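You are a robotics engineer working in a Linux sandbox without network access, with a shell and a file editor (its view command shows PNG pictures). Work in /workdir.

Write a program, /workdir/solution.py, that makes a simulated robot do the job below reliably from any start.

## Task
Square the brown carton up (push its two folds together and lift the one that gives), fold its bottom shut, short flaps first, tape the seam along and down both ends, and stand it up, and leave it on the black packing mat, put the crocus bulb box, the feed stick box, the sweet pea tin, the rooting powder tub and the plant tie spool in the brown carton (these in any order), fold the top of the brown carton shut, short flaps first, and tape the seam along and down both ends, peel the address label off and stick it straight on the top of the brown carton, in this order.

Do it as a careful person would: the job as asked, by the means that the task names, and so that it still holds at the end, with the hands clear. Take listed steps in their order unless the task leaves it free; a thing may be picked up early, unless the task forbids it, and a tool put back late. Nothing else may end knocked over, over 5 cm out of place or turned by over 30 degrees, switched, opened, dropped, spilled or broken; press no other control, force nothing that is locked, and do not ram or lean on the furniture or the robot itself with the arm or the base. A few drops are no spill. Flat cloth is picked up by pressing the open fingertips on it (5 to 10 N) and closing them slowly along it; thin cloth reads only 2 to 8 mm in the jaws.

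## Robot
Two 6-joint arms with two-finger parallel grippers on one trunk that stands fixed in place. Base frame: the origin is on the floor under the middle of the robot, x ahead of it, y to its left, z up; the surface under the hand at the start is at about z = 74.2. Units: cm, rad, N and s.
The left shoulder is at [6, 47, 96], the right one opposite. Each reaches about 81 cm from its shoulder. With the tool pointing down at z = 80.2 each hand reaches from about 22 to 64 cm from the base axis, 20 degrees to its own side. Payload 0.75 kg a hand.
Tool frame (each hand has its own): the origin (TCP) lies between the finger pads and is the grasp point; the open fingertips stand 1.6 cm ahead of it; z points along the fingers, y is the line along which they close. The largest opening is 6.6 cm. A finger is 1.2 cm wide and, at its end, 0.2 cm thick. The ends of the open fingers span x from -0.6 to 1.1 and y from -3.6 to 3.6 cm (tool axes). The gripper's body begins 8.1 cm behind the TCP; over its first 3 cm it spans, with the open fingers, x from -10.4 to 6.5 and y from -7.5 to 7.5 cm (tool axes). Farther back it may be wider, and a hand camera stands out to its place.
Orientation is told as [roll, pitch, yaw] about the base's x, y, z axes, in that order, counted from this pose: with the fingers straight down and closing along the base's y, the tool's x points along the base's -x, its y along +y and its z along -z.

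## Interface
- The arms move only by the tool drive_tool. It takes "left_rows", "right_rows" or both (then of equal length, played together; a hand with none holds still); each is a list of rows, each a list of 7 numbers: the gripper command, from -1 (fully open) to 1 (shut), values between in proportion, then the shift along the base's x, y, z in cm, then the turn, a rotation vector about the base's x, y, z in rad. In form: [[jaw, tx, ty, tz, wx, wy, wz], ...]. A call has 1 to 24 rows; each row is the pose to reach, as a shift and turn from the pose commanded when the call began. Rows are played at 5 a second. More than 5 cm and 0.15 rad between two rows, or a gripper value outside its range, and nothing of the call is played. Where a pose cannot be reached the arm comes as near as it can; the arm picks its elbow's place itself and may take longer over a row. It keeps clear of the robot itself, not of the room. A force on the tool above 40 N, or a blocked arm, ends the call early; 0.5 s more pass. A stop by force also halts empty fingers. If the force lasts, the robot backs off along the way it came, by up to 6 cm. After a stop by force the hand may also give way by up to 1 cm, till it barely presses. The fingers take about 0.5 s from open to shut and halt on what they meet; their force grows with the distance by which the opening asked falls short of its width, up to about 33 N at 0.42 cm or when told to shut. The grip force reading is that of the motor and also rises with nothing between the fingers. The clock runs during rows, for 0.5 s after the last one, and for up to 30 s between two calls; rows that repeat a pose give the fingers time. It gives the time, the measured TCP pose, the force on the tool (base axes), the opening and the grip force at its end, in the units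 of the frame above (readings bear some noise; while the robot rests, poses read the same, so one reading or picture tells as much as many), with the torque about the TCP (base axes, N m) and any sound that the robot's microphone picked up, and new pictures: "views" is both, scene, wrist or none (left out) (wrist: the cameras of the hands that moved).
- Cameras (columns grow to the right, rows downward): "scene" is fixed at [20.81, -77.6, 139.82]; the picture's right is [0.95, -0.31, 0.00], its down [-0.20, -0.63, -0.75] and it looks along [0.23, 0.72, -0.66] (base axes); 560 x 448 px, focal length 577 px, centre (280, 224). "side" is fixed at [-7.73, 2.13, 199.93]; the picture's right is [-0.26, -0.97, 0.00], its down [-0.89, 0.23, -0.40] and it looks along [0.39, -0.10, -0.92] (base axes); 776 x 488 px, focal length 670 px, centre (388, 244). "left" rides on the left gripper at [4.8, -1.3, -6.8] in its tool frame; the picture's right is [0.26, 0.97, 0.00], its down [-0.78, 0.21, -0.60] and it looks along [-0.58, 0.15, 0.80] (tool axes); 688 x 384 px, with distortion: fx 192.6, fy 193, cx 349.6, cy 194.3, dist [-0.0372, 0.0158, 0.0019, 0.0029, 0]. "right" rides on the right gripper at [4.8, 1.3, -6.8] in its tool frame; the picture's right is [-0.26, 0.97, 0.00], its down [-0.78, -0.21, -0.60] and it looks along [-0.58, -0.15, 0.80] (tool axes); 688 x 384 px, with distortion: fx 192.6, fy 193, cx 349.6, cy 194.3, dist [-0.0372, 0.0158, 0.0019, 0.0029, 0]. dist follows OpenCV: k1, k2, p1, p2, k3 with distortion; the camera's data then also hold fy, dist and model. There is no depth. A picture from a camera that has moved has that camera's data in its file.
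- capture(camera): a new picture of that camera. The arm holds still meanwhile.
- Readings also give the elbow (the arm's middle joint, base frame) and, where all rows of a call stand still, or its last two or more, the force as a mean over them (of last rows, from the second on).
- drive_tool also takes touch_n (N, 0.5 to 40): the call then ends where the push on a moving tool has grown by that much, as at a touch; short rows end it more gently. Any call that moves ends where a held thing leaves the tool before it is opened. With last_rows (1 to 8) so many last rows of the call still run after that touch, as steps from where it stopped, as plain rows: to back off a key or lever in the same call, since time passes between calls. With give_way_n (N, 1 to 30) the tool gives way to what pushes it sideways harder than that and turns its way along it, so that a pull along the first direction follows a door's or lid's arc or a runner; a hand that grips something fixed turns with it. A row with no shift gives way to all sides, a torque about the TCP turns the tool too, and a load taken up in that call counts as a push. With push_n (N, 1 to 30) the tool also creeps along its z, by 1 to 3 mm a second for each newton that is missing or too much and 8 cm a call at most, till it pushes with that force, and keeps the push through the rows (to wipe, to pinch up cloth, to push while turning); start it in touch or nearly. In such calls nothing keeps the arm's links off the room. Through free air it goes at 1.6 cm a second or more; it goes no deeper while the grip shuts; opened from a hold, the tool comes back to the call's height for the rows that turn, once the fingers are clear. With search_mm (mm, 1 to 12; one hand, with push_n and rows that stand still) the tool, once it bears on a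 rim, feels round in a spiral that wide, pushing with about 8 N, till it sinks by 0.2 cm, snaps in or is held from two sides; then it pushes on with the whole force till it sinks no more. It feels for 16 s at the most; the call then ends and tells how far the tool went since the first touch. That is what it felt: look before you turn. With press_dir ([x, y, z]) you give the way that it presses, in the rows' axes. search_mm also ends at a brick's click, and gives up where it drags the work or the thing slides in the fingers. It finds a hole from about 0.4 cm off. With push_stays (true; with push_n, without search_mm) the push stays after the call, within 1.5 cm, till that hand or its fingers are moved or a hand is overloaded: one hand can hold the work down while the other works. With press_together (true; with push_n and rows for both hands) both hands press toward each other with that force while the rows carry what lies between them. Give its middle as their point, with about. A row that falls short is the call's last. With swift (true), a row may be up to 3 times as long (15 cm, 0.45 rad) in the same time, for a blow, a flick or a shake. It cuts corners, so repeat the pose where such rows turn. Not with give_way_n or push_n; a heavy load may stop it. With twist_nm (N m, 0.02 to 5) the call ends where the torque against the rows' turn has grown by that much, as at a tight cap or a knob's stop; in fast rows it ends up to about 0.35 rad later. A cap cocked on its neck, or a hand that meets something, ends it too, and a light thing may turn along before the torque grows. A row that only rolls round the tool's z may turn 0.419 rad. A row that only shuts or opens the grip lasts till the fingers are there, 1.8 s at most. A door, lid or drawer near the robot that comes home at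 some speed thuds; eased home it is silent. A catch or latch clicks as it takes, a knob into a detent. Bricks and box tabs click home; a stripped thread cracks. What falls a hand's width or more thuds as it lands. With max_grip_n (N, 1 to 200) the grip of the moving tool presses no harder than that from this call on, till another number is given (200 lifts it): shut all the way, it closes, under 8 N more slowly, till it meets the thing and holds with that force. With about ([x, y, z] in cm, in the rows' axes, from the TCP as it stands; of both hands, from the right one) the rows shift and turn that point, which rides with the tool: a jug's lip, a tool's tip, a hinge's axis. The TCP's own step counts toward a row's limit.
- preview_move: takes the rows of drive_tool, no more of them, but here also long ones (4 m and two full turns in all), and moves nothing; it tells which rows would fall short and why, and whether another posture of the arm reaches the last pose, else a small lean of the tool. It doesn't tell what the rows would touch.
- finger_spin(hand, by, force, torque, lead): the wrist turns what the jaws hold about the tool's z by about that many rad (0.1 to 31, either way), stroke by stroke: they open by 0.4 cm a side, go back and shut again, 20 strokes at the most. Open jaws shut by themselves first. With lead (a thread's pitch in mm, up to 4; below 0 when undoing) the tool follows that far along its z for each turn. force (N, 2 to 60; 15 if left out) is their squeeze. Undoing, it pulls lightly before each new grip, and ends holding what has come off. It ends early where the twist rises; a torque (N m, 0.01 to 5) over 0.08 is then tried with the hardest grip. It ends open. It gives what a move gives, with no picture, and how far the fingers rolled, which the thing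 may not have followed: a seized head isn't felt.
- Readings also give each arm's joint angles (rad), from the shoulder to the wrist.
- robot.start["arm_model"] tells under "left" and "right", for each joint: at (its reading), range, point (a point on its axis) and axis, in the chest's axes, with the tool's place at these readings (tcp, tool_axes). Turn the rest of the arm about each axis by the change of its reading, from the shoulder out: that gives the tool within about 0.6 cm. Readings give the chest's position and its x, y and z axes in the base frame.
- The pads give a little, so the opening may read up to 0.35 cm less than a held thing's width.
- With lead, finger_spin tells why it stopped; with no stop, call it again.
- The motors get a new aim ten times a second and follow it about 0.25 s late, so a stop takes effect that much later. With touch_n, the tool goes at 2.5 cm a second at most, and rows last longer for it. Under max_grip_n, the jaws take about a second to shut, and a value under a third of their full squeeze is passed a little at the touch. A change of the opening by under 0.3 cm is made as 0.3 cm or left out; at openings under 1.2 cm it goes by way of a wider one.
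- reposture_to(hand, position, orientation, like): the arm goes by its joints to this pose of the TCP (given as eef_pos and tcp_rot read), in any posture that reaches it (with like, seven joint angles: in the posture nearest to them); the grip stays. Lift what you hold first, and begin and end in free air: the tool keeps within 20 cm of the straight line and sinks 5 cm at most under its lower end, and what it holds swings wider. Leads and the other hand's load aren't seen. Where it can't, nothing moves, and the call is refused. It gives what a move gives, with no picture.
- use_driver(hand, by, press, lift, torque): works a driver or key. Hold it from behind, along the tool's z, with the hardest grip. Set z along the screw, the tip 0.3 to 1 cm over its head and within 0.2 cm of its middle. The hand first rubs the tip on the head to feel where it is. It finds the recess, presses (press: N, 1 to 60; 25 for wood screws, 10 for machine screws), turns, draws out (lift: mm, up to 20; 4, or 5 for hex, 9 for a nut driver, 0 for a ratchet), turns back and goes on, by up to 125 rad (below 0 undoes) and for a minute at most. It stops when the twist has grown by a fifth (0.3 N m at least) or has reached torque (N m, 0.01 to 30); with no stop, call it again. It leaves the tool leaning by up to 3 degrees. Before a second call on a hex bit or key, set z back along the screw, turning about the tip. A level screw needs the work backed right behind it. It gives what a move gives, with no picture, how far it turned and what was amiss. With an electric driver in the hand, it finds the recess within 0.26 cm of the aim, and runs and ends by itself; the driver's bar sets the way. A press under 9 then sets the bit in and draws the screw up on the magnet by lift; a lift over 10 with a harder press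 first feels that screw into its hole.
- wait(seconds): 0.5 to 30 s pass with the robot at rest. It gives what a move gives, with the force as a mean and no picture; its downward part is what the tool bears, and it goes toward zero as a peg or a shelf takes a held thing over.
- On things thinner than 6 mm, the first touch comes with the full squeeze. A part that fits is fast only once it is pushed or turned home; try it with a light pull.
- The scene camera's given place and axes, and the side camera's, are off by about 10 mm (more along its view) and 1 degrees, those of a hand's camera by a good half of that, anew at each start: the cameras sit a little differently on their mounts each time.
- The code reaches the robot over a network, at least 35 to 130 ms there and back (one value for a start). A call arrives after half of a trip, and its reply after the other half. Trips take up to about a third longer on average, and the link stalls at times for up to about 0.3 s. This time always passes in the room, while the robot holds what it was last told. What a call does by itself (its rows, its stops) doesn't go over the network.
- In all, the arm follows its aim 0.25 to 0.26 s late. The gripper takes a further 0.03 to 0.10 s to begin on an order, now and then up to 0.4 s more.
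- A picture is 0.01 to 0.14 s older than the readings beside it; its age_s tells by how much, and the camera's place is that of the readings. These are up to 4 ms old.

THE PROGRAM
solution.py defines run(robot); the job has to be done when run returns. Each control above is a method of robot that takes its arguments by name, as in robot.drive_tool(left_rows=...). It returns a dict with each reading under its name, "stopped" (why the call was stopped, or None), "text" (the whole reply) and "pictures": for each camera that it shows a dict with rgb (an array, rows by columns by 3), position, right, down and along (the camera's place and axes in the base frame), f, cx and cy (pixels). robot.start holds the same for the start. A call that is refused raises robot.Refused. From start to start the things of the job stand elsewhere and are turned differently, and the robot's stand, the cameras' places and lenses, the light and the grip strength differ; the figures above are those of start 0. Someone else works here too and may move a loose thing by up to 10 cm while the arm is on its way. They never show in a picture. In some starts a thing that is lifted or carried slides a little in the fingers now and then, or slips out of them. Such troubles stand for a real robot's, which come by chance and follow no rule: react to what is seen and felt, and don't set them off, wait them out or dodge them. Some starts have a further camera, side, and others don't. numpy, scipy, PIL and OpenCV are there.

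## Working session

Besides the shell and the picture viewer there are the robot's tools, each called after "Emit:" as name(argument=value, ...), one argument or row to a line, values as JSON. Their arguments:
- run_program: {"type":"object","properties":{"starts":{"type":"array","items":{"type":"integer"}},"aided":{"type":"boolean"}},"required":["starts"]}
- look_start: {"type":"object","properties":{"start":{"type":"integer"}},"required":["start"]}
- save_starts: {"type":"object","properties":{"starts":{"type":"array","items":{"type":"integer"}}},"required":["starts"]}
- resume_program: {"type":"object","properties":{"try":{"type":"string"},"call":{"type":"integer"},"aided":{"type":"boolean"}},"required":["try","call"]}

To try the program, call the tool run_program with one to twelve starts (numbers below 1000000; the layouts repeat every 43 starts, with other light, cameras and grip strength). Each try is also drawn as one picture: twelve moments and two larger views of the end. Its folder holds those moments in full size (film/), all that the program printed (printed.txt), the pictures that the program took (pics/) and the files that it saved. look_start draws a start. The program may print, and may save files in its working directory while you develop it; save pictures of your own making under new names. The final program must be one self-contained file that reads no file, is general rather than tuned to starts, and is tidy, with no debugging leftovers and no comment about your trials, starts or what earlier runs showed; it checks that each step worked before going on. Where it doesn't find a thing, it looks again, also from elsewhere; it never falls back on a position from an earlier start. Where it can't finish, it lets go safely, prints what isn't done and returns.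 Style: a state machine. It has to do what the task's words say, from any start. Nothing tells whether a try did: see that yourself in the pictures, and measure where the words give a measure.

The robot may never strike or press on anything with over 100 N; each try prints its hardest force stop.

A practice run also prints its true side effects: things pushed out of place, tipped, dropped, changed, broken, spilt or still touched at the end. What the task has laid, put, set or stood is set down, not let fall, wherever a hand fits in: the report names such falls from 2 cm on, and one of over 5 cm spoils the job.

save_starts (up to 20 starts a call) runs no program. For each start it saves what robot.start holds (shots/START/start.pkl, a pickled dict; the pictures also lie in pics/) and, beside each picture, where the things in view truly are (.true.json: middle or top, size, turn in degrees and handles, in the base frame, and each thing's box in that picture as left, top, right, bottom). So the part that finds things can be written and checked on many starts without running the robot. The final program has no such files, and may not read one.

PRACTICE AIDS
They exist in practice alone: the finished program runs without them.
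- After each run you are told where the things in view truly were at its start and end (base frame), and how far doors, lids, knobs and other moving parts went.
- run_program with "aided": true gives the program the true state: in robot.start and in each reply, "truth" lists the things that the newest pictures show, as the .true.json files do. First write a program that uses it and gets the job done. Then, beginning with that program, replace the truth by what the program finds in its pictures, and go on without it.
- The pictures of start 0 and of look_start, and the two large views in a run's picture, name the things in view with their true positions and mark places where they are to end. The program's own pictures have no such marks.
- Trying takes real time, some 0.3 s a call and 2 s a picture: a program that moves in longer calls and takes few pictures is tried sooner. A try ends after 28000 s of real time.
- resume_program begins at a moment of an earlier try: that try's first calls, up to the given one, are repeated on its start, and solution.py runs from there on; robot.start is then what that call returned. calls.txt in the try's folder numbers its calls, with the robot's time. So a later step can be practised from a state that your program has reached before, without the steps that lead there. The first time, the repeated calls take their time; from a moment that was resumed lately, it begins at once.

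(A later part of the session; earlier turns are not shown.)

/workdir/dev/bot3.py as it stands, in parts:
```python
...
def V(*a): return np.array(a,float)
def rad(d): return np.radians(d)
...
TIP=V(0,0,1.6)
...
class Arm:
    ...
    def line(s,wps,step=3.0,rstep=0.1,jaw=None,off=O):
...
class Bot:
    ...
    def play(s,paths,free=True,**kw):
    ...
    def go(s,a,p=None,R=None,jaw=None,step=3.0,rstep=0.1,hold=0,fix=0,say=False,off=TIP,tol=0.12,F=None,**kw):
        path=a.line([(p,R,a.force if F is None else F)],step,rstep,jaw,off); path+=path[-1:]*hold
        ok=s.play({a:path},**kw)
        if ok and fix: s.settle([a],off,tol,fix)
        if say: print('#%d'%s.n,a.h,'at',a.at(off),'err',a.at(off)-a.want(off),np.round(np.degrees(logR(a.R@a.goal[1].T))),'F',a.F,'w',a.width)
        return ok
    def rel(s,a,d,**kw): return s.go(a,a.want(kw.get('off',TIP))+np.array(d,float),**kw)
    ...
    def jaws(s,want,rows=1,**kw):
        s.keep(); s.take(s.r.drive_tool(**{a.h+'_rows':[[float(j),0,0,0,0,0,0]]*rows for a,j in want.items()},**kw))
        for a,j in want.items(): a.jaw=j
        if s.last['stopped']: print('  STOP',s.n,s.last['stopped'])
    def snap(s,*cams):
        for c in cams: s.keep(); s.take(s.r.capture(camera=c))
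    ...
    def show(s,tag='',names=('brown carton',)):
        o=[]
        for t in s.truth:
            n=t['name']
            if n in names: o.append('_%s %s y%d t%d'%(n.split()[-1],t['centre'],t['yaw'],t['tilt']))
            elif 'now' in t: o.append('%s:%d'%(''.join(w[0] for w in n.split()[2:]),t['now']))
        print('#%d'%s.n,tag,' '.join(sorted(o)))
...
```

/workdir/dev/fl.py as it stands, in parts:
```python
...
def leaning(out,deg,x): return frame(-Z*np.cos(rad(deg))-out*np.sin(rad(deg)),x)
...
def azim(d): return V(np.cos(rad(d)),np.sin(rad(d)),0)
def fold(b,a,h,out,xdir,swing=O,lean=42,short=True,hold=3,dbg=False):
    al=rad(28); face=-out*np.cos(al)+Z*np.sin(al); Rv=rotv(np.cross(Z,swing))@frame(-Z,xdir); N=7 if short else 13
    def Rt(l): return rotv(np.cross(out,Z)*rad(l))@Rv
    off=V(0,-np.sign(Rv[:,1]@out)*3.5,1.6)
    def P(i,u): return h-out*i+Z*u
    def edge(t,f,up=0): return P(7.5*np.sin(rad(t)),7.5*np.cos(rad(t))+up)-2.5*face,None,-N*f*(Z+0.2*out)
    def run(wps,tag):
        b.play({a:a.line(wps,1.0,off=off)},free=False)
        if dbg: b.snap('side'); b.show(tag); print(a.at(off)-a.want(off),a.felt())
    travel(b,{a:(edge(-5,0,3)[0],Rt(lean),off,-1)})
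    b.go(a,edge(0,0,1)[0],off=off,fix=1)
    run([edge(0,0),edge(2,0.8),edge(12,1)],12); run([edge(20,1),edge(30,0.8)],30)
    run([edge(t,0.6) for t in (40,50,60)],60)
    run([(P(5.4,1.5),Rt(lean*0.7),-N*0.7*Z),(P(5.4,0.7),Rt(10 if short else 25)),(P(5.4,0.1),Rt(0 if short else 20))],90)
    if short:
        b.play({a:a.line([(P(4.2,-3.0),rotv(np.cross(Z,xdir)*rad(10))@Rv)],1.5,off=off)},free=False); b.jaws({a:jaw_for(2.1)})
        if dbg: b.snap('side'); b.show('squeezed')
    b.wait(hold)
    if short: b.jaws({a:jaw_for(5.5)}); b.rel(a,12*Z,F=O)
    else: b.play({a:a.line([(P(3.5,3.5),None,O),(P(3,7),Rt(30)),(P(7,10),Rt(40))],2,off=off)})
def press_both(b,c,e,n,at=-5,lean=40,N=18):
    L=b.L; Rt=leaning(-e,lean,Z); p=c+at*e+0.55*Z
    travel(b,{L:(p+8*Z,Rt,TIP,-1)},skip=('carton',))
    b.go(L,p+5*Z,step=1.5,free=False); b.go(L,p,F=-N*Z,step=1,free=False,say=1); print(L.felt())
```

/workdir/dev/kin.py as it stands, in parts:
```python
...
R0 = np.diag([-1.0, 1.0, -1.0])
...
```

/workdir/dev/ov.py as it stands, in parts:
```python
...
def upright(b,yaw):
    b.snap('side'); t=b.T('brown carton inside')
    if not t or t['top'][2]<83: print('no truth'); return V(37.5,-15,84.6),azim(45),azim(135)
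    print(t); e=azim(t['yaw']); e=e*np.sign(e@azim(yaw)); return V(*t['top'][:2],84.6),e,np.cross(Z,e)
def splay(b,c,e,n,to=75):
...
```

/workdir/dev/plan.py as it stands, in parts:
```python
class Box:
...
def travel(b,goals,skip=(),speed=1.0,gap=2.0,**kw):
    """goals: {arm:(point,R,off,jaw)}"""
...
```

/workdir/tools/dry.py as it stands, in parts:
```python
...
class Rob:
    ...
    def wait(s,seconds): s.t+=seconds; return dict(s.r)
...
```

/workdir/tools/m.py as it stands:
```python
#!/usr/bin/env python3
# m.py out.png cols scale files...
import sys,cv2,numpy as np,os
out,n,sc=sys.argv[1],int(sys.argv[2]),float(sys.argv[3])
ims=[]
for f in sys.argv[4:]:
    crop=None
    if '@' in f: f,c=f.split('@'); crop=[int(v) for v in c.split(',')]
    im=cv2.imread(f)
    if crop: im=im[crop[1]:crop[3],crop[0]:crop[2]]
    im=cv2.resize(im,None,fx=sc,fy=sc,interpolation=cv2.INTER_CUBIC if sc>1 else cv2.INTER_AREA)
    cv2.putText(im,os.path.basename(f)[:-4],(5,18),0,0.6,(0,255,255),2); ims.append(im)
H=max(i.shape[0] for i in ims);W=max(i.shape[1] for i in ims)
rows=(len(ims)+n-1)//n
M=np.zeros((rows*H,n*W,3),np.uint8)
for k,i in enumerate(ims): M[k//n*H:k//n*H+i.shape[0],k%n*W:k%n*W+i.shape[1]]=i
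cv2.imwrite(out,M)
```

View /workdir/tmp/a.png

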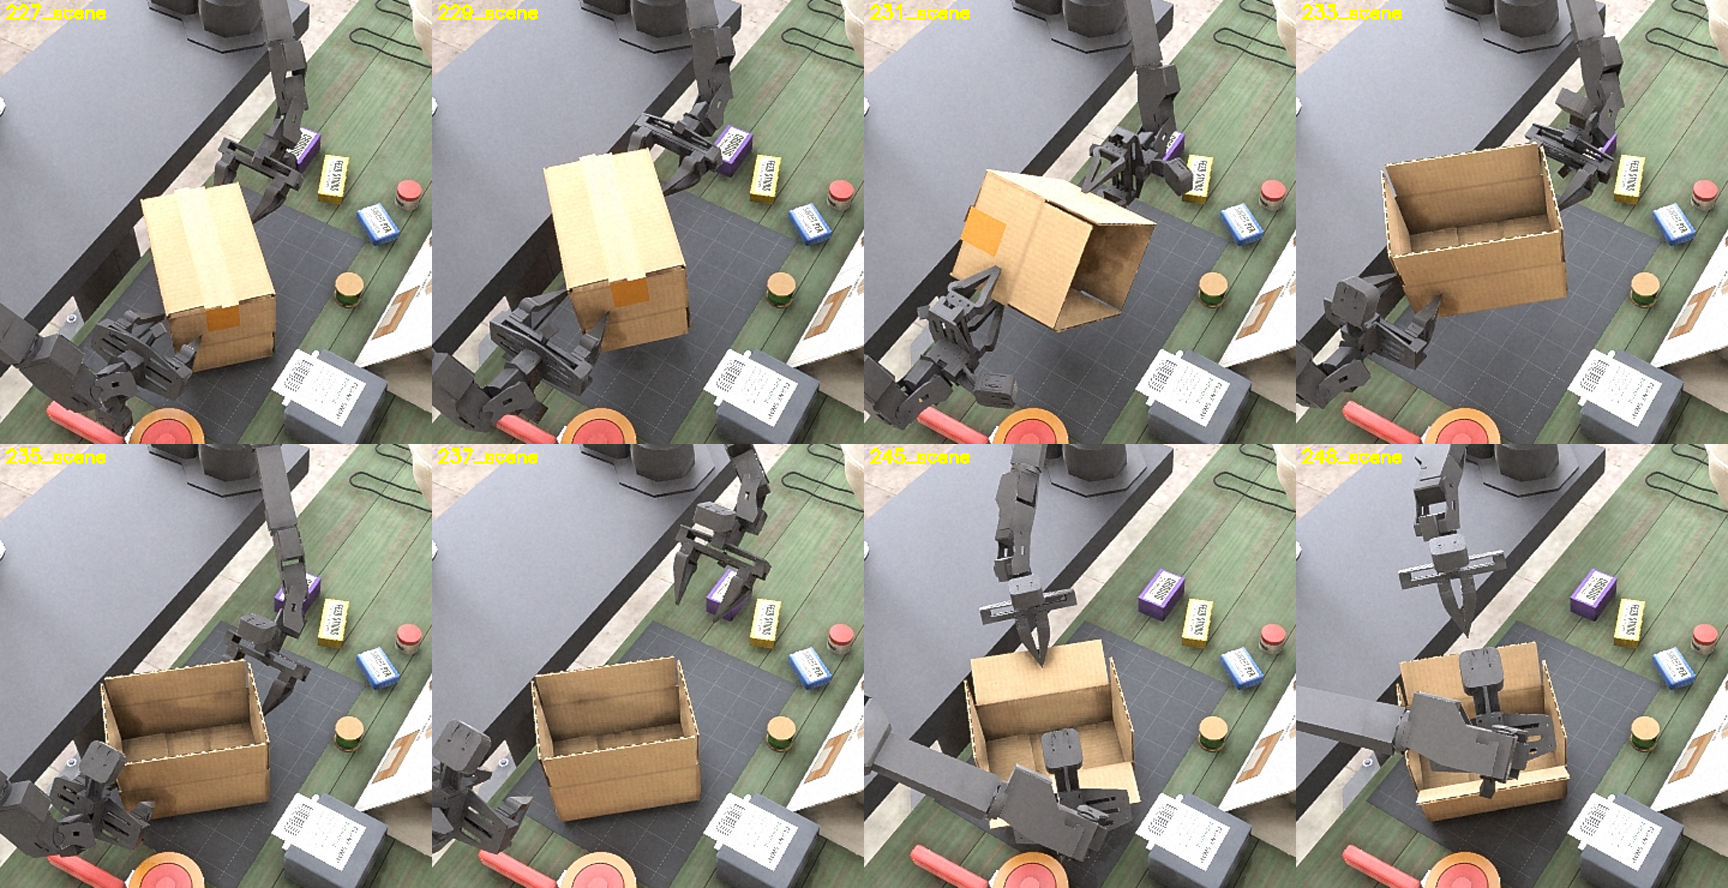

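```bash
cd /workdir; cat dev/e31.py; cat dev/e22.py; cat runs/053_start21/printed.txt | cut -c1-200 | tail -30
```

```text
def main(b):
    L,R=b.L,b.R; b.mem['c']=(V(38.6,-10.85,91.8),Rz(rad(-45))@X,Rz(rad(-45))@Y)
    c,e,n=b.mem['c']=cframe(b,-45)
    fold(b,R,c+11.15*e,e,-n); fold(b,R,c-11.15*e,-e,-n)
    c,e,n=b.mem['c']=cframe(b,-45); print(c,e); b.show()
    fold(b,R,c+7.7*n+0.35*Z,n,-e,short=False,dbg=True)
    travel(b,{R:(V(38,-36,104),R0,O,-1)})
    c,e,n=b.mem['c']=cframe(b,-45); print(c,e); b.show()
    fold(b,L,c-7.7*n-2*e+0.35*Z,-n,e,swing=-e*rad(35),lean=33,short=False,dbg=True)
    c,e,n=b.mem['c']=cframe(b,-45); print(c,e); b.show()
    press_both(b,c,e,n); b.snap('side','scene','left'); b.show()
def main(b):
    Rc,A,z0=pop(b); print(b.n,b.wall()); erect(b,Rc,z0); flip(b)
  STOP 63 stopped in row 1 (right hand): the held thing left the tool; the commanded pose is now the measured one
[ 37.45 -10.2   91.8 ] [ 0.71 -0.71 -0.  ]
#79  _carton [43.1, -5.0, 86.8] y135 t90 bbf:0 bw:92 fbf:0 lbf:89 rbf:89 rw:87
#84 12 _carton [43.0, -5.2, 86.8] y135 t90 bbf:0 fbf:10 lbf:89 lw:87 rbf:89 rw:87
[-0.27 -0.36 -0.03] [  1.7    5.39 -17.12]
#86 30 _carton [42.8, -5.3, 86.8] y135 t90 bbf:0 bw:92 fbf:25 lbf:89 lw:87 rbf:89 rw:87
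[-0.17 -0.27  0.26] [  5.49   8.51 -14.56]
#88 60 _carton [43.4, -4.7, 86.8] y135 t90 bbf:0 bw:92 fbf:63 lbf:89 lw:87 rbf:89 rw:87
[-0.25 -0.34 -0.4 ] [ 2.86  6.56 -8.96]
#90 90 _carton [43.3, -4.9, 86.8] y135 t90 bbf:0 bw:92 fbf:90 lbf:90 lw:87 rbf:90 rw:87
[-0.23 -0.05 -0.34] [ 1.78  2.2  -6.89]
[37.8 -9.9 91.8] [ 0.69 -0.72 -0.  ]
#94  _carton [43.5, -4.7, 86.8] y134 t90 bbf:0 bw:92 fbf:50 lbf:90 lw:87
#100 12 _carton [43.8, -4.5, 86.8] y134 t90 bbf:14 bw:92 fbf:50 lbf:90 lw:87 rbf:89 rw:87
[0.69 0.46 0.72] [  0.79  -1.3  -12.4 ]
#102 30 _carton [43.6, -4.6, 86.8] y134 t90 bbf:38 bw:92 fbf:50 lbf:90 lw:87 rbf:89 rw:87
[1.02 0.74 0.18] [ 1.82 -7.55 -8.04]
#104 60 _carton [43.5, -4.7, 86.8] y134 t90 bbf:67 bw:92 fbf:50 lbf:90 lw:87 rbf:89 rw:87
[ 0.64  0.38 -0.02] [ 0.09 -0.69 -6.02]
#106 90 _carton [43.8, -4.4, 86.8] y134 t90 bbf:90 btf:-1 bw:92 fbf:50 lbf:90 rbf:90 rw:87
[-0.18 -0.28  0.36] [  1.    -1.62 -10.26]
[37.9  -9.65 91.8 ] [ 0.7  -0.72  0.  ]
#109  _carton [43.6, -4.5, 86.8] y134 t90 bbf:50 bw:92 fbf:50 lbf:90 lw:87 rbf:89 rw:87
#112 left at [34.12 -6.07 92.65] err [-0.3  -0.01  0.3 ] [ 0. -0. -0.] F [-2.3  3.3 24.4] w 6.5
[  5.14  -9.72 -29.26]
#115  _carton [43.4, -4.8, 86.8] y134 t90 bbf:90 bw:92 fbf:87 lbf:90 rbf:90 rtf:0 rw:87
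```

```bash
cd /workdir; sed -i 's/if not t or t\[.top.\]\[2\]<83:/if not t or t["top"][2]>80 or abs(t["yaw"])==90:/; s/    print(t); e=azim/    e=azim/' dev/ov.py
sed -i 's/def fold(b,a,h,out,xdir,swing=O,lean=42,short=True,hold=3,dbg=False):/def fold(b,a,h,out,xdir,swing=O,lean=42,short=True,hold=3,dbg=False,shut=2.1):/; s/jaw_for(2.1)/jaw_for(shut)/' dev/fl.py
cat >> dev/ov.py <<'E'
def gather(b,c,e,n,tos=(7.3,6.3,5.3)):
    L,R=b.L,b.R; out={L:n,R:-n}
    def W(a,r,z,f=0): o=out[a]; return c+(r+0.6)*o+z*Z,leaning(o,25,o),-f*o
    travel(b,{a:(*W(a,15,9)[:2],TIP,1) for a in (L,R)})
    b.play({a:a.line([W(a,14,4.5),W(a,11,4.5)],2,off=TIP) for a in (L,R)})
    for r in tos:
        b.play({a:a.line([W(a,r+1,4.8,2),W(a,r,5,2)],1.2,off=TIP) for a in (L,R)},free=False); b.wait(2); b.snap('side'); b.show('pushed')
        b.play({a:a.line([W(a,11,5)],2,off=TIP) for a in (L,R)}); b.snap('side'); b.show('free')
    b.play({a:a.line([W(a,13,14)],2,off=TIP) for a in (L,R)})
def swing(b,c,e,to,psi):
    R=b.R; p0=np.degrees(np.arctan2(e[1],e[0]))
    def W(t,z=0):
        ee=azim(p0+(psi-p0)*t); n=np.cross(Z,ee)
        return c+(V(*to,c[2])-c)*t-11.2*ee+z*Z,leaning(-n,12,n)
    travel(b,{R:(*W(0,10),TIP,-0.5)}); b.go(R,W(0,-0.3)[0],fix=1); b.jaws({R:1},2)
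    b.play({R:R.line([W(t,-0.2) for t in np.linspace(0,1,13)],2,off=TIP)},free=False)
    b.jaws({R:-0.3}); b.rel(R,11*Z)
E
cat > dev/e39.py <<'E'
def main(b):
    L,R=b.L,b.R
    c,e,n=upright(b,45); gather(b,c,e,n)
    travel(b,{L:(V(32,22,104),R0,O,-1)})
    c,e,n=upright(b,45); swing(b,c,e,(38,-10),135)
    c,e,n=b.mem['c']=upright(b,-45); print(c,e); b.show()
    if c[0]==37.5: c,e,n=V(38,-10,84.6),azim(-45),azim(45)
    b.world['carton']=Box(c-1.5*Z,(23,16,18.3),np.column_stack([e,n,Z]))
    fold(b,R,c+11.15*e,e,-n,shut=4.6); b.snap('side'); b.show(); fold(b,R,c-11.15*e,-e,-n); b.snap('side'); b.show()
    fold(b,R,c+7.7*n+0.35*Z,n,-e,short=False,dbg=True)
    travel(b,{R:(V(38,-36,104),R0,O,-1)})
    fold(b,L,c-7.7*n-2*e+0.35*Z,-n,e,swing=-e*rad(35),lean=33,short=False,dbg=True)
    b.snap('side'); b.show()
    press_both(b,c,e,n); b.snap('side','scene','left'); b.show()
E
./mk -r 064 207 dev/sq.py dev/fl.py dev/gun.py dev/ov.py dev/e39.py; python3 tools/dry.py
```

```text
Traceback Unreachable left [ 31.42 -12.45  91.6 ] [ 1.09  0.65  1.29  0.58  0.49 -3.07] [('main', 501), ('fold', 383), ('run', 378), ('play', 140), ('plan', 102)]
 t=110
```

```bash
cd /workdir; ls; ls dev tools; cat mk; cat dev/kin.py dev/cam.py dev/bot3.py
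```

```text
__pycache__
dev
mk
pics
runs
shots
solution.py
start0
tmp
tools
dev:
base0.py
bot0.py
bot1.py
bot2.py
bot3.py
cam.py
e1.py
e10.py
e11.py
e12.py
e13.py
e14.py
e15.py
e16.py
e17.py
e18.py
e19.py
e2.py
e20.py
e21.py
e22.py
e23.py
e24.py
e25.py
e26.py
e27.py
e28.py
e29.py
e3.py
e30.py
e31.py
e32.py
e33.py
e34.py
e35.py
e36.py
e37.py
e38.py
e39.py
e4.py
e5.py
e6.py
e7.py
e8.py
e9.py
fl.py
gun.py
kin.py
ov.py
plan.py
sq.py
tp.py
wrap.py

tools:
common.py
dq.py
dry.py
fitb.py
fitc.py
fric.py
fric2.py
fric3.py
last.sh
ld.py
m.py
mont.py
plot.py
rect.py
st.py
stiff.py
summ.py
summ2.py
#!/usr/bin/env python3
# mk [-r RUN CALL] files...   builds solution.py; with -r the arm state after that call is put in
import sys,pickle,base64,os,py_compile,glob
os.chdir('/workdir'); a=sys.argv[1:]; res='None'
if a[0]=='-r':
    run=glob.glob('runs/%s*'%a[1])[0]; S=pickle.load(open(run+'/states.pkl','rb')); n=int(a[2]); a=a[3:]
    res=repr(base64.b64encode(S[n]).decode())
src=''.join(open(f).read() for f in ['dev/kin.py','dev/cam.py','dev/bot3.py','dev/plan.py']+a)
src+='\nRESUME=%s\n'%res+open('dev/wrap.py').read()
open('solution.py','w').write(src); py_compile.compile('solution.py',doraise=True)
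import numpy as np, cv2
from scipy.spatial.transform import Rotation as Rot
R0 = np.diag([-1.0, 1.0, -1.0])
def rpy2R(r): return Rot.from_euler('xyz', r).as_matrix() @ R0
def R2rpy(R): return Rot.from_matrix(R @ R0).as_euler('xyz')
def rotv(v): return cv2.Rodrigues(np.asarray(v,float))[0]
def logR(R): return Rot.from_matrix(R).as_rotvec()
def unit(v):
    v=np.asarray(v,float); return v/np.linalg.norm(v)
def frame(z, x):
    z=unit(z); x=np.asarray(x,float); x=unit(x-z*(x@z)); return np.column_stack([x,np.cross(z,x),z])
def Rx(a): c,s=np.cos(a),np.sin(a); return np.array([[1,0,0],[0,c,-s],[0,s,c]])
def Ry(a): c,s=np.cos(a),np.sin(a); return np.array([[c,0,s],[0,1,0],[-s,0,c]])
def Rz(a): c,s=np.cos(a),np.sin(a); return np.array([[c,-s,0],[s,c,0],[0,0,1]])
SG={'left':-1.0,'right':1.0}
SH={'left':np.array([6,47,96.]),'right':np.array([6,-47,96.])}
UP=np.array([5.955,0,30.]); FORE=30.0; HAND=19.98
LIM=np.array([[-3.054,3.054],[-1.815,1.2217],[0.035,3.1067],[-3.054,3.054],[-1.8326,2.199],[-3.054,3.054]])
def fk(h,q,full=False):
    s=SG[h]
    A=Rz(s*q[0]); B=A@Ry(q[1]); e=SH[h]+B@UP
    C=B@Ry(q[2]); w=e+C[:,2]*FORE
    D=C@Rz(s*q[3]); E=D@Ry(q[4]); F=E@Rz(s*q[5])
    p=w+F[:,2]*HAND
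    if full:
        ax=np.array([[0,0,s],A[:,1],A[:,1],s*C[:,2],D[:,1],s*F[:,2]]); pt=np.array([SH[h],SH[h],e,w,w,w])
        return p,F,ax,pt
    return p,F
def jac(h,q):
    p,F,ax,pt=fk(h,q,True)
    return np.vstack([np.cross(ax,p-pt).T,ax.T])
def ik(h,p,R,near=None):
    s=SG[h]; w=p-R[:,2]*HAND-SH[h]
    q0=np.arctan2(w[1],w[0]); r=np.hypot(w[0],w[1]); d=np.hypot(r,w[2]); L=np.linalg.norm(UP); off=np.arctan2(UP[0],UP[2])
    c=(d*d-L*L-FORE**2)/(2*L*FORE)
    if abs(c)>1: return None
    b=np.arccos(c); a=np.arctan2(r,w[2])-np.arctan2(FORE*np.sin(b),L+FORE*np.cos(b))
    q1=a-off; q2=b+off
    M=(Rz(q0)@Ry(q1+q2)).T@R
    q4=np.arccos(np.clip(M[2,2],-1,1)); q3=np.arctan2(M[1,2],M[0,2]); q5=np.arctan2(M[2,1],-M[2,0])
    wrap=lambda x:(x+np.pi)%(2*np.pi)-np.pi
    S=[np.array([s*q0,q1,q2,s*q3,q4,s*q5]),np.array([s*q0,q1,q2,s*wrap(q3+np.pi),-q4,s*wrap(q5+np.pi)])]
    if near is None: return S[0]
    for q in S:
        for i in (3,5): q[i]=near[i]+wrap(q[i]-near[i])
    return min(S,key=lambda q:np.abs(q-near).sum())
def margin(q): return -9 if q is None else min((q-LIM[:,0]).min(),(LIM[:,1]-q).min())
def q6(a): return np.array([a[0],a[1],a[3],a[4],a[5],a[6]],float)
class Cam:
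    def __init__(s,pic):
        s.rgb=pic.get('rgb'); s.p=np.array(pic['position'],float)
        U,_,V=np.linalg.svd(np.column_stack([pic['right'],pic['down'],pic['along']])); s.R=U@V
        s.f=np.array([pic['f'],pic.get('fy',pic['f'])],float); s.c=np.array([pic['cx'],pic['cy']],float)
        s.dist=np.array(pic.get('dist',np.zeros(5)),float)
    def project(s,P):
        Q=(np.asarray(P,float)-s.p)@s.R; z=np.maximum(Q[...,2],1e-3); x,y=Q[...,0]/z,Q[...,1]/z
        k1,k2,p1,p2,k3=s.dist; r=np.minimum(x*x+y*y,9); g=1+r*(k1+r*(k2+r*k3))
        return np.stack([x*g+2*p1*x*y+p2*(r+2*x*x),y*g+p1*(r+2*y*y)+2*p2*x*y],-1)*s.f+s.c-0.5
    def ray(s,uv):
        uv=np.asarray(uv,float); K=np.array([[s.f[0],0,s.c[0]-.5],[0,s.f[1],s.c[1]-.5],[0,0,1]])
        n=cv2.undistortPointsIter(uv.reshape(-1,1,2),K,s.dist,None,None,(3,40,1e-6)).reshape(-1,2)
        d=np.c_[n,np.ones(len(n))]@s.R.T
        return (d/np.linalg.norm(d,axis=1,keepdims=True)).reshape(uv.shape[:-1]+(3,))
    def on_plane(s,uv,z):
        d=s.ray(uv); return s.p+d*((z-s.p[2])/d[...,2:3])
np.set_printoptions(suppress=True,linewidth=200,precision=2)
HANDS=('left','right')
X,Y,Z=np.eye(3)
O=np.zeros(3)
def V(*a): return np.array(a,float)
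def rad(d): return np.radians(d)
def norm(v): return float(np.linalg.norm(v))
TIP=V(0,0,1.6)
BAND={'left':V(.0051,.0098,.0083,.0025,.0022,.006),'right':V(.0062,.0062,.0098,.0025,.0022,.003)}
SAG={'left':V(.007,.002,.009,.001),'right':V(.0005,-.0005,.006,.0027)}
SOFT=V(1,1,1,3.3,3,3)
def sag(h,q,load):
    p,F,ax,pt=fk(h,q,True); w=pt[3]
    def torque(c,k): return np.cross(c-pt,-Z)[:k].ravel().reshape(-1,3).__mul__(ax[:k]).sum(1).tolist()+[0]*(6-k)
    G=np.array([torque(pt[2],2),torque(w,3),torque(w+10*F[:,2],6),torque(w+10*F[:,0],6),torque(p+F@load[1],6)])/30
    return SOFT*(np.r_[SAG[h],load[0]]@G)
KP=V(86,265,227,70,75,15)
def jaw_for(w): return float(np.clip(1-2*w/6.6,-1,1))
class Unreachable(Exception): pass
class Arm:
    force=O; point=TIP; lost=False
    def __init__(s,h,r):
        s.h=h; s.read(r); s.aim=(s.p+0.9*Z,R0); s.goal=(s.p,s.R); s.gq=s.q.copy(); s.bias=np.zeros(6); s.side=np.zeros(6); s.load=(0,O); s.held=np.zeros((0,4))
        s.jaw=1.0 if s.grip>3 else jaw_for(s.width)
    def read(s,r):
        h=s.h; s.p=np.array(r[h+'_eef_pos'],float); s.R=rpy2R(r[h+'_tcp_rot']); s.q=q6(r[h+'_joint angles'])
        q=ik(h,s.p,s.R,s.q)
        if q is not None and np.abs(q-s.q).max()<0.05: s.q=q
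        s.F=np.array(r[h+'_contact_force'],float); s.T=np.array(r[h+'_ft_torque'],float); s.width=r[h+'_gripper_width']; s.grip=r[h+'_gripper_force']
    def at(s,off=TIP): return s.p+s.R@off
    def want(s,off=TIP): return s.goal[0]+s.goal[1]@off
    def plan(s,path):
        q0,side,bias,out,F=s.gq,s.side,s.bias,[],s.force
        for j,p,R,*f in path:
            F=f[0] if f else F
            q=ik(s.h,p,R,q0)
            if margin(q)<0: raise Unreachable('%s %s %s'%(s.h,p,q))
            side=np.clip(side+(q-q0)/0.0015,-1,1); bias=bias*np.exp(-norm(q-q0)/1.2); q0=q
            press=jac(s.h,q).T@np.r_[F,np.cross(R@s.point,F)]/100/KP
            out.append((j,fk(s.h,q-bias-sag(s.h,q,s.load)+BAND[s.h]*side+press),(p,R),q,side,bias,F))
        return out
    def line(s,wps,step=3.0,rstep=0.1,jaw=None,off=O):
        p0,Ra=s.goal; p0=p0+Ra@off; out=[]; j=s.jaw if jaw is None else jaw; F0=s.force
        for p,R,*f in wps:
            p=p0 if p is None else np.array(p,float); R=Ra if R is None else R; F=f[0] if f else F0
            w=logR(R@Ra.T); a=norm(w); n=max(1,int(np.ceil(max((norm(p-p0)+a*norm(off))/step,a/rstep,norm(F-F0)/4))))
            for k in range(1,n+1):
                Rk=rotv(w*k/n)@Ra; out.append((j,p0+(p-p0)*k/n-Rk@off,Rk,F0+(F-F0)*k/n))
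            p0,Ra,F0=p,R,F
        return out
    def felt(s):
        t=KP*(s.q-s.gq); J=jac(s.h,s.q); Jp=J[:3]+np.cross(J[3:].T,s.R@s.point).T; w=1/(KP*BAND[s.h])
        return s.force-np.linalg.lstsq(Jp.T*w[:,None]/100,t*w,rcond=None)[0]
    def here(s):
        s.goal=(s.p,s.R)
def blend(A,B,t): return A[0]+(B[0]-A[0])*t,rotv(logR(B[1]@A[1].T)*t)@A[1]
def shorten(plans):
    out={a:[] for a in plans}; was={a:a.aim for a in plans}
    for rows in zip(*plans.values()):
        n=int(max(max(norm(r[1][0]-was[a][0])/4.9,norm(logR(r[1][1]@was[a][1].T))/0.147) for a,r in zip(plans,rows)))+1
        for a,r in zip(plans,rows):
            out[a]+=[(r[0],blend(was[a],r[1],k/n),*r[2:]) for k in range(1,n)]+[r]; was[a]=r[1]
    return out
class Bot:
    def __init__(s, robot):
        s.r=robot; s.last=robot.start; s.truth=robot.start.get('truth',[]); s.n=0; s.pics=dict(robot.start.get('pictures',{}))
        s.arm={h:Arm(h,robot.start) for h in HANDS}; s.L,s.R=s.arm['left'],s.arm['right']
    def keep(s): s.states[s.n]=pickle.dumps((s.n,{h:dict(a.__dict__) for h,a in s.arm.items()},s.mem))
    def take(s,r):
        s.n+=1; s.last=r; s.truth=r.get('truth',s.truth); s.pics.update(r.get('pictures',{}))
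        if 'left_eef_pos' in r:
            for a in s.arm.values(): a.read(r)
    def play(s,paths,free=True,**kw):
        n=max(len(v) for v in paths.values())
        plans={a:a.plan(v+v[-1:]*(n-len(v))) for a,v in paths.items()}
        plans=shorten(plans); n=len(next(iter(plans.values())))
        for k in range(0,n,24):
            rows={a.h+'_rows':[[float(j),*map(float,p-a.aim[0]),*map(float,logR(R@a.aim[1].T))] for j,(p,R),*_ in v[k:k+24]] for a,v in plans.items()}
            opts=dict(kw)
            if k+24<n: opts.pop('views',None)
            s.keep(); s.take(s.r.drive_tool(**rows,**opts)); why=s.last['stopped']
            extra={k:v for k,v in s.last.items() if not k.startswith(('left_','right_','chest','right joints allow','left joints allow')) and not k.startswith('stop') and k not in('text','clock','truth','pictures','stopped')}
            if extra: print('  ++',s.n,str(extra)[:300])
            if any('out of reach' in k for k in extra): raise Unreachable(str(extra))
            if why:
                'as much as was asked' in why or print('  STOP',s.n,why[:150])
                for a,v in plans.items():
                    v=v[k:k+24]; a.jaw=v[-1][0]
                    if "row's line" in why:
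                        i=int(why.split('row')[1].split()[0].strip(':,'))-1; i=min(i,len(v)-1)
                        p0,Ra=v[i-1][1] if i else a.aim; p1,R1=v[i][1]; d=p1-p0
                        t=(a.p-p0)@d/max(d@d,1e-9) if d@d>1e-4 else 1
                        a.aim=(p0+d*t,rotv(logR(R1@Ra.T)*np.clip(t,0,1))@Ra); a.side=np.zeros(6)
                    else: a.aim=(a.p,a.R); a.side=np.zeros(6)
                    a.gq=ik(a.h,*a.aim,a.q)+a.bias+sag(a.h,a.q,a.load); a.goal=fk(a.h,a.gq); a.force=O; a.lost=True
                return False
            for a,v in plans.items(): a.jaw,a.aim,a.goal,a.gq,a.side,a.bias,a.force=v[k:k+24][-1]
        for a in plans:
            if (free is True or (free and a in free)) and a.lost:
                a.aim=fk(a.h,ik(a.h,*a.aim,a.q)+a.q-a.gq); a.gq=a.q.copy(); a.lost=False
            elif free is True or (free and a in free):
                a.bias=a.bias+a.q-a.gq; a.gq=a.q.copy()
        return True
    def settle(s,arms,off=TIP,tol=0.12,n=3,**kw):
        for i in range(n):
            todo=[a for a in arms if norm(a.at(off)-a.want(off))>tol]
            if not todo: break
            s.play({a:[(a.jaw,*a.goal)] for a in todo},**kw)
    def go(s,a,p=None,R=None,jaw=None,step=3.0,rstep=0.1,hold=0,fix=0,say=False,off=TIP,tol=0.12,F=None,**kw):
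        path=a.line([(p,R,a.force if F is None else F)],step,rstep,jaw,off); path+=path[-1:]*hold
        ok=s.play({a:path},**kw)
        if ok and fix: s.settle([a],off,tol,fix)
        if say: print('#%d'%s.n,a.h,'at',a.at(off),'err',a.at(off)-a.want(off),np.round(np.degrees(logR(a.R@a.goal[1].T))),'F',a.F,'w',a.width)
        return ok
    def rel(s,a,d,**kw): return s.go(a,a.want(kw.get('off',TIP))+np.array(d,float),**kw)
    def both(s,dl,dr,step=1.0,**kw):
        return s.play({a:a.line([(a.goal[0]+np.array(d,float),None)],step) for a,d in ((s.L,dl),(s.R,dr))},**kw)
    def jaws(s,want,rows=1,**kw):
        s.keep(); s.take(s.r.drive_tool(**{a.h+'_rows':[[float(j),0,0,0,0,0,0]]*rows for a,j in want.items()},**kw))
        for a,j in want.items(): a.jaw=j
        if s.last['stopped']: print('  STOP',s.n,s.last['stopped'])
    def snap(s,*cams):
        for c in cams: s.keep(); s.take(s.r.capture(camera=c))
    def wait(s,t): s.keep(); s.take(s.r.wait(seconds=t))
    def T(s,name):
        for t in s.truth:
            if t['name']==name: return t
    def show(s,tag='',names=('brown carton',)):
        o=[]
        for t in s.truth:
            n=t['name']
            if n in names: o.append('_%s %s y%d t%d'%(n.split()[-1],t['centre'],t['yaw'],t['tilt']))
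            elif 'now' in t: o.append('%s:%d'%(''.join(w[0] for w in n.split()[2:]),t['now']))
        print('#%d'%s.n,tag,' '.join(sorted(o)))
    def wall(s):
        for n,f in (('left',1),('right',1),('back',-1)):
            t=s.T('brown carton %s wall'%n)
            if t: return t['now'] if f>0 else round(180-t['now'],1)
    def feel(s,a,d,most,off=TIP,step=0.3,lag=0.25):
        d=unit(d)
        for i in range(int(most/step+0.5)):
            s.rel(a,d*step,off=off,free=False)
            if (a.want(off)-a.at(off))@d>lag: return True
        return False
```

```bash
cd /workdir; cat dev/plan.py dev/wrap.py tools/dry.py tools/last.sh
```

```text
class Box:
    def __init__(s,centre,size,R=np.eye(3),round=False):
        s.c,s.half,s.R,s.round=np.array(centre,float),np.array(size,float)/2,R,round
    def dist(s,P):
        Q=np.abs((P-s.c)@s.R)
        d=np.stack([np.hypot(Q[...,0],Q[...,1])-s.half[0],Q[...,2]-s.half[2]],-1) if s.round else Q-s.half
        return np.linalg.norm(np.maximum(d,0),axis=-1)+np.minimum(d.max(-1),0)
BODY=np.array([[x,y,-9.8,1.8] for x in (-2,2) for y in (-5.9,-3,0,3,5.9)]+[[-5.3,0,-11.5,2.6],[-8,1,-11,2.6],[-8,-1,-11,2.6],[4.6,0,-8.6,2.1],[0,0,-13,3.2],[0,0,-16.5,3.2],[0,0,-20,3.6]])
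FINGER=np.array([[0,.2,1.0,.7],[-.1,.55,-.8,1.1],[-.3,1.0,-3.2,1.7],[-.5,1.4,-6.2,2.2]])
def hand_balls(width):
    f=FINGER+[0,width/2,0,0]
    return np.vstack([f,f*[1,-1,1,1],BODY])
def arm_balls(h,q,hand):
    p,F,_,pt=fk(h,q,True); k=np.linspace(0,1,7)[1:,None]
    links=np.vstack([pt[3]+(pt[2]-pt[3])*k,pt[2]+(pt[0]-pt[2])*k[:4]])
    return np.vstack([np.c_[p+hand[:,:3]@F.T,hand[:,3]],np.c_[links,np.full(len(links),3.6)]])
def solve(h,p,R,bend=1):
    q=ik(h,p,R)
    if q is not None and bend<0: q=ik(h,p,R,q+[0,0,0,-np.pi*np.sign(q[3]),-2*q[4],-np.pi*np.sign(q[5])])
    return q if margin(q)>0.04 and q[4]*bend>0.2 else None
class Planner:
    def __init__(s,a,boxes,balls,width):
        s.a,s.boxes,s.other=a,boxes,balls
        s.hand=np.vstack([hand_balls(width),a.held])
    def clear(s,qs):
        B=np.array([arm_balls(s.a.h,q,s.hand) for q in qs]); P,r=B[...,:3],B[...,3]
        d=[(x.dist(P)-r).min(1) for x in s.boxes]
        d.append((np.linalg.norm(P[:,:,None]-s.other[:,:3],axis=-1)-r[...,None]-s.other[:,3]).min((1,2))-1.0)
        return np.array(d).T
    def ok(s,qs): return qs is not None and (s.clear(qs)>s.need).all()
    def joints(s,q0,q1):
        return np.linspace(q0,q1,int(np.abs((q1-q0)*[1,1,1,.5,.6,.4]).max()/0.05)+2)
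    def straight(s,q0,q1):
        (p0,Ra),(p1,Rb)=fk(s.a.h,q0),fk(s.a.h,q1); w=logR(Rb@Ra.T); qs=[q0]
        for t in np.linspace(0,1,int(max(norm(p1-p0)/2,norm(w)/0.08))+2)[1:]:
            q=ik(s.a.h,p0+(p1-p0)*t,rotv(w*t)@Ra,qs[-1])
            if margin(q)<0.02 or q[4]*np.sign(q0[4])<0.2 or np.abs(q-qs[-1]).max()>0.25: return None
            qs.append(q)
        return np.array(qs) if np.abs(qs[-1]-q1).max()<0.01 else None
    def link(s,q0,q1):
        for way in (s.straight,s.joints):
            qs=way(q0,q1)
            if s.ok(qs): return qs
    def route(s,q0,q1,gap=2.0):
        s.need=np.minimum(gap,s.clear([q0,q1]).min(0)-0.15)
        qs=s.link(q0,q1)
        if qs is not None: return qs
        rng=np.random.default_rng(0); ends=[[q0[None]],[q1[None]]]; found=[]
        for i in range(600):
            tree,other=ends[i%2],ends[1-i%2]; stem=tree[rng.integers(len(tree))]
            t=rng.uniform(0,0.6)*(rng.random()<0.7); p,R=fk(s.a.h,stem[-1]+t*(other[0][0]-stem[-1]))
            q=solve(s.a.h,p+(rng.normal(size=3)+[0,0,0.8])*rng.uniform(2,9),rotv(rng.normal(size=3)*0.15)@R,np.sign(q0[4]))
            if q is None or not s.ok([q]): continue
            leg=s.link(stem[-1],q)
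            if leg is None: continue
            tree.append(np.vstack([stem,leg[1:]]))
            for far in [other[0],min(other,key=lambda v:norm(v[-1]-q))]:
                leg=s.link(q,far[-1])
                if leg is not None:
                    qs=np.vstack([tree[-1],leg[1:],far[::-1][1:]]); found.append(qs[::-1] if i%2 else qs); break
            if len(found)>=4: break
        if not found: raise Unreachable('no way for the %s arm'%s.a.h)
        qs=min(found,key=len)
        for i in range(12):
            j,k=sorted(rng.integers(len(qs),size=2))
            leg=s.link(qs[j],qs[k]) if k>j+3 else None
            if leg is not None and len(leg)<=k-j: qs=np.vstack([qs[:j],leg,qs[k+1:]])
        return qs
def timed(h,qs,speed=1.0):
    P=[fk(h,q) for q in qs]
    d=[max(norm(b[0]-a[0])/4.0,norm(logR(b[1]@a[1].T))/0.125,np.abs(v).max()/0.16)/speed for a,b,v in zip(P,P[1:],np.diff(qs,axis=0))]
    t=np.r_[0,np.cumsum(d)]; w=np.r_[0.5,np.ones(int(t[-1])),0.6,0.25]; ts=np.cumsum(w)/w.sum()*t[-1]
    return [fk(h,np.array([np.interp(x,t,qs[:,j]) for j in range(6)])) for x in ts]
def travel(b,goals,skip=(),speed=1.0,gap=2.0,**kw):
    """goals: {arm:(point,R,off,jaw)}"""
    boxes=[x for k,x in b.world.items() if k not in skip]; routes={}; at={a:a.gq for a in (b.L,b.R)}; hands={}
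    for a,(p,R,off,jaw) in goals.items():
        q=solve(a.h,p-R@off,R,np.sign(a.gq[4]))
        if q is None: raise Unreachable('%s %s %s'%(a.h,p,ik(a.h,p-R@off,R)))
        o=b.R if a is b.L else b.L; jaw=a.jaw if jaw is None else jaw
        pl=Planner(a,boxes,arm_balls(o.h,at[o],np.vstack([hand_balls(o.width),o.held])),max(a.width,3.3*(1-jaw))); hands[a]=pl.hand
        routes[a]=[(jaw,*x) for x in timed(a.h,pl.route(ik(a.h,*a.goal,a.gq),q,gap),speed)]; at[a]=q
    if len(routes)==2:
        n=max(map(len,routes.values())); B=[np.array([arm_balls(a.h,v[3],hands[a]) for v in a.plan(r+r[-1:]*(n-len(r)))]) for a,r in routes.items()]
        d=np.linalg.norm(B[0][:,:,None,:3]-B[1][:,None,:,:3],axis=-1)-B[0][:,:,None,3]-B[1][:,None,:,3]
        if d.min()>min(4,d[0].min()-0.2,d[-1].min()-0.2): return b.play(routes,**kw)
    return all(b.play({a:r},**kw) for a,r in routes.items())
def reposture(b,a,p,R,bend):
    q=solve(a.h,p,R,bend)
    if q is None: raise Unreachable('reposture %s'%ik(a.h,p,R))
    b.keep(); b.take(b.r.reposture_to(hand=a.h,position=p.tolist(),orientation=R2rpy(R).tolist(),like=[q[0],q[1],0.0,*map(float,q[2:])]))
    a.aim=(p,R); a.gq=a.q.copy(); a.goal=(a.p,a.R); a.side=np.zeros(6); a.bias=np.zeros(6); a.lost=True
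def room(mat):
    m=V(mat[0],mat[1],0)
    return dict(table=Box(V(60,0,64.1),(200,300,20.2)),platform=Box(V(0,0,72),(41,120,20)),pole=Box(V(-8,0,120),(10,10,90)),
        planter=Box(m+V(18.5,48,124),(26,26,50),round=True),card=Box(m+V(31,14,85),(22,42,24)),printer=Box(m+V(24,-10,78),(16,14,8.5)))
import pickle,base64,traceback,sys,types
_m=types.ModuleType('solmod'); _m.__dict__.update(globals()); sys.modules['solmod']=_m
for _v in list(globals().values()):
    if isinstance(_v,type) and _v.__module__==__name__: _v.__module__='solmod'
def run(robot):
    b=Bot(robot); b.mem={}; b.states={}
    if RESUME:
        n,arms,b.mem=pickle.loads(base64.b64decode(RESUME)); b.n=n
        for h in arms: b.arm[h].__dict__.update(arms[h])
    b.world=b.mem.setdefault('world',{})
    try: main(b)
    except Exception as e: print('Traceback',type(e).__name__,e,[(f.name,f.lineno) for f in traceback.extract_tb(e.__traceback__)][1:])
    b.keep(); pickle.dump(b.states,open('states.pkl','wb'))
import sys,pickle,os,importlib.util,numpy as np,json,glob,base64
os.chdir('/workdir/tmp')
spec=importlib.util.spec_from_file_location('sol','/workdir/solution.py'); S=importlib.util.module_from_spec(spec); spec.loader.exec_module(S)
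st=int(sys.argv[1]) if len(sys.argv)>1 else 21
start=pickle.load(open('/workdir/shots/%d/start.pkl'%st,'rb'))
truth={}
for f in glob.glob('/workdir/shots/%d/pics/*.true.json'%st):
    d=json.load(open(f)); d=d if isinstance(d,list) else d.get('things',d)
    for t in d: truth[t['name']]=t
class Rob:
    class Refused(Exception): pass
    def __init__(s):
        s.start=dict(start); s.start['truth']=list(truth.values()); s.r={k:v for k,v in s.start.items() if k!='pictures'}; s.r['stopped']=None; s.t=0
        s.pose={h:(np.array(start[h+'_eef_pos']),S.rpy2R(start[h+'_tcp_rot'])) for h in S.HANDS}; s.q={h:S.q6(start[h+'_joint angles']) for h in S.HANDS}
        if getattr(S,'RESUME',None):
            n,arms,mem=pickle.loads(base64.b64decode(S.RESUME))
            for h in arms: s.pose[h]=arms[h]['aim']; s.q[h]=arms[h]['q']
    def drive_tool(s,**kw):
        for h in S.HANDS:
            rows=kw.get(h+'_rows')
            if not rows: continue
            p0,R0=s.pose[h]; a=np.zeros(7); k=3 if kw.get('swift') else 1
            for r in rows:
                r=np.array(r); assert np.linalg.norm(r[1:4]-a[1:4])<=5*k and np.linalg.norm(S.logR(S.rotv(r[4:])@S.rotv(a[4:]).T))<=0.15*k,('row too long',h,r,a); a=r
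                p,R=p0+r[1:4],S.rotv(r[4:])@R0; s.q[h]=S.ik(h,p,R,s.q[h])
            s.pose[h]=(p,R); s.r[h+'_eef_pos']=p; s.r[h+'_tcp_rot']=S.R2rpy(R); q=s.q[h]; s.r[h+'_joint angles']=[q[0],q[1],0,*q[2:]]; n=len(rows)
        s.t+=0.2*n+0.6; s.r['clock']=s.t
        return dict(s.r)
    def reposture_to(s,hand,position,orientation,like):
        h=hand; s.pose[h]=(np.array(position),S.rpy2R(orientation)); s.q[h]=S.q6(like); s.r[h+'_eef_pos']=position; s.r[h+'_tcp_rot']=orientation; s.r[h+'_joint angles']=like; s.t+=4
        return dict(s.r)
    def capture(s,camera): 
        r=dict(s.r); r['pictures']={camera:start['pictures'].get(camera,start['pictures']['scene'])}; return r
    def wait(s,seconds): s.t+=seconds; return dict(s.r)
r=Rob()
import io,contextlib
buf=io.StringIO()
with contextlib.redirect_stdout(buf): S.run(r)
o=buf.getvalue(); print(o[o.index('Traceback'):] if 'Traceback' in o else o[-900:] if 'Error' in o or 'Unreach' in o or len(sys.argv)>2 else 'ok','t=%.0f'%r.t)
#!/bin/bash
# last.sh cols scale cam:n ...   montage of the newest pictures of the newest run
cd /workdir; P=${RUN:-$(ls -dt runs/* | head -1)}/pics; c=$1; s=$2; shift 2; F=""
for a in "$@"; do cam=${a%%:*}; r=${a#*:}; n=${r%%@*}; crop=""; [[ $r == *@* ]] && crop="@${r#*@}"; for f in $(ls $P/*_$cam.png | tail -$n); do F="$F $f$crop"; done; done
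python3 tools/m.py tmp/a.png $c $s $F
```

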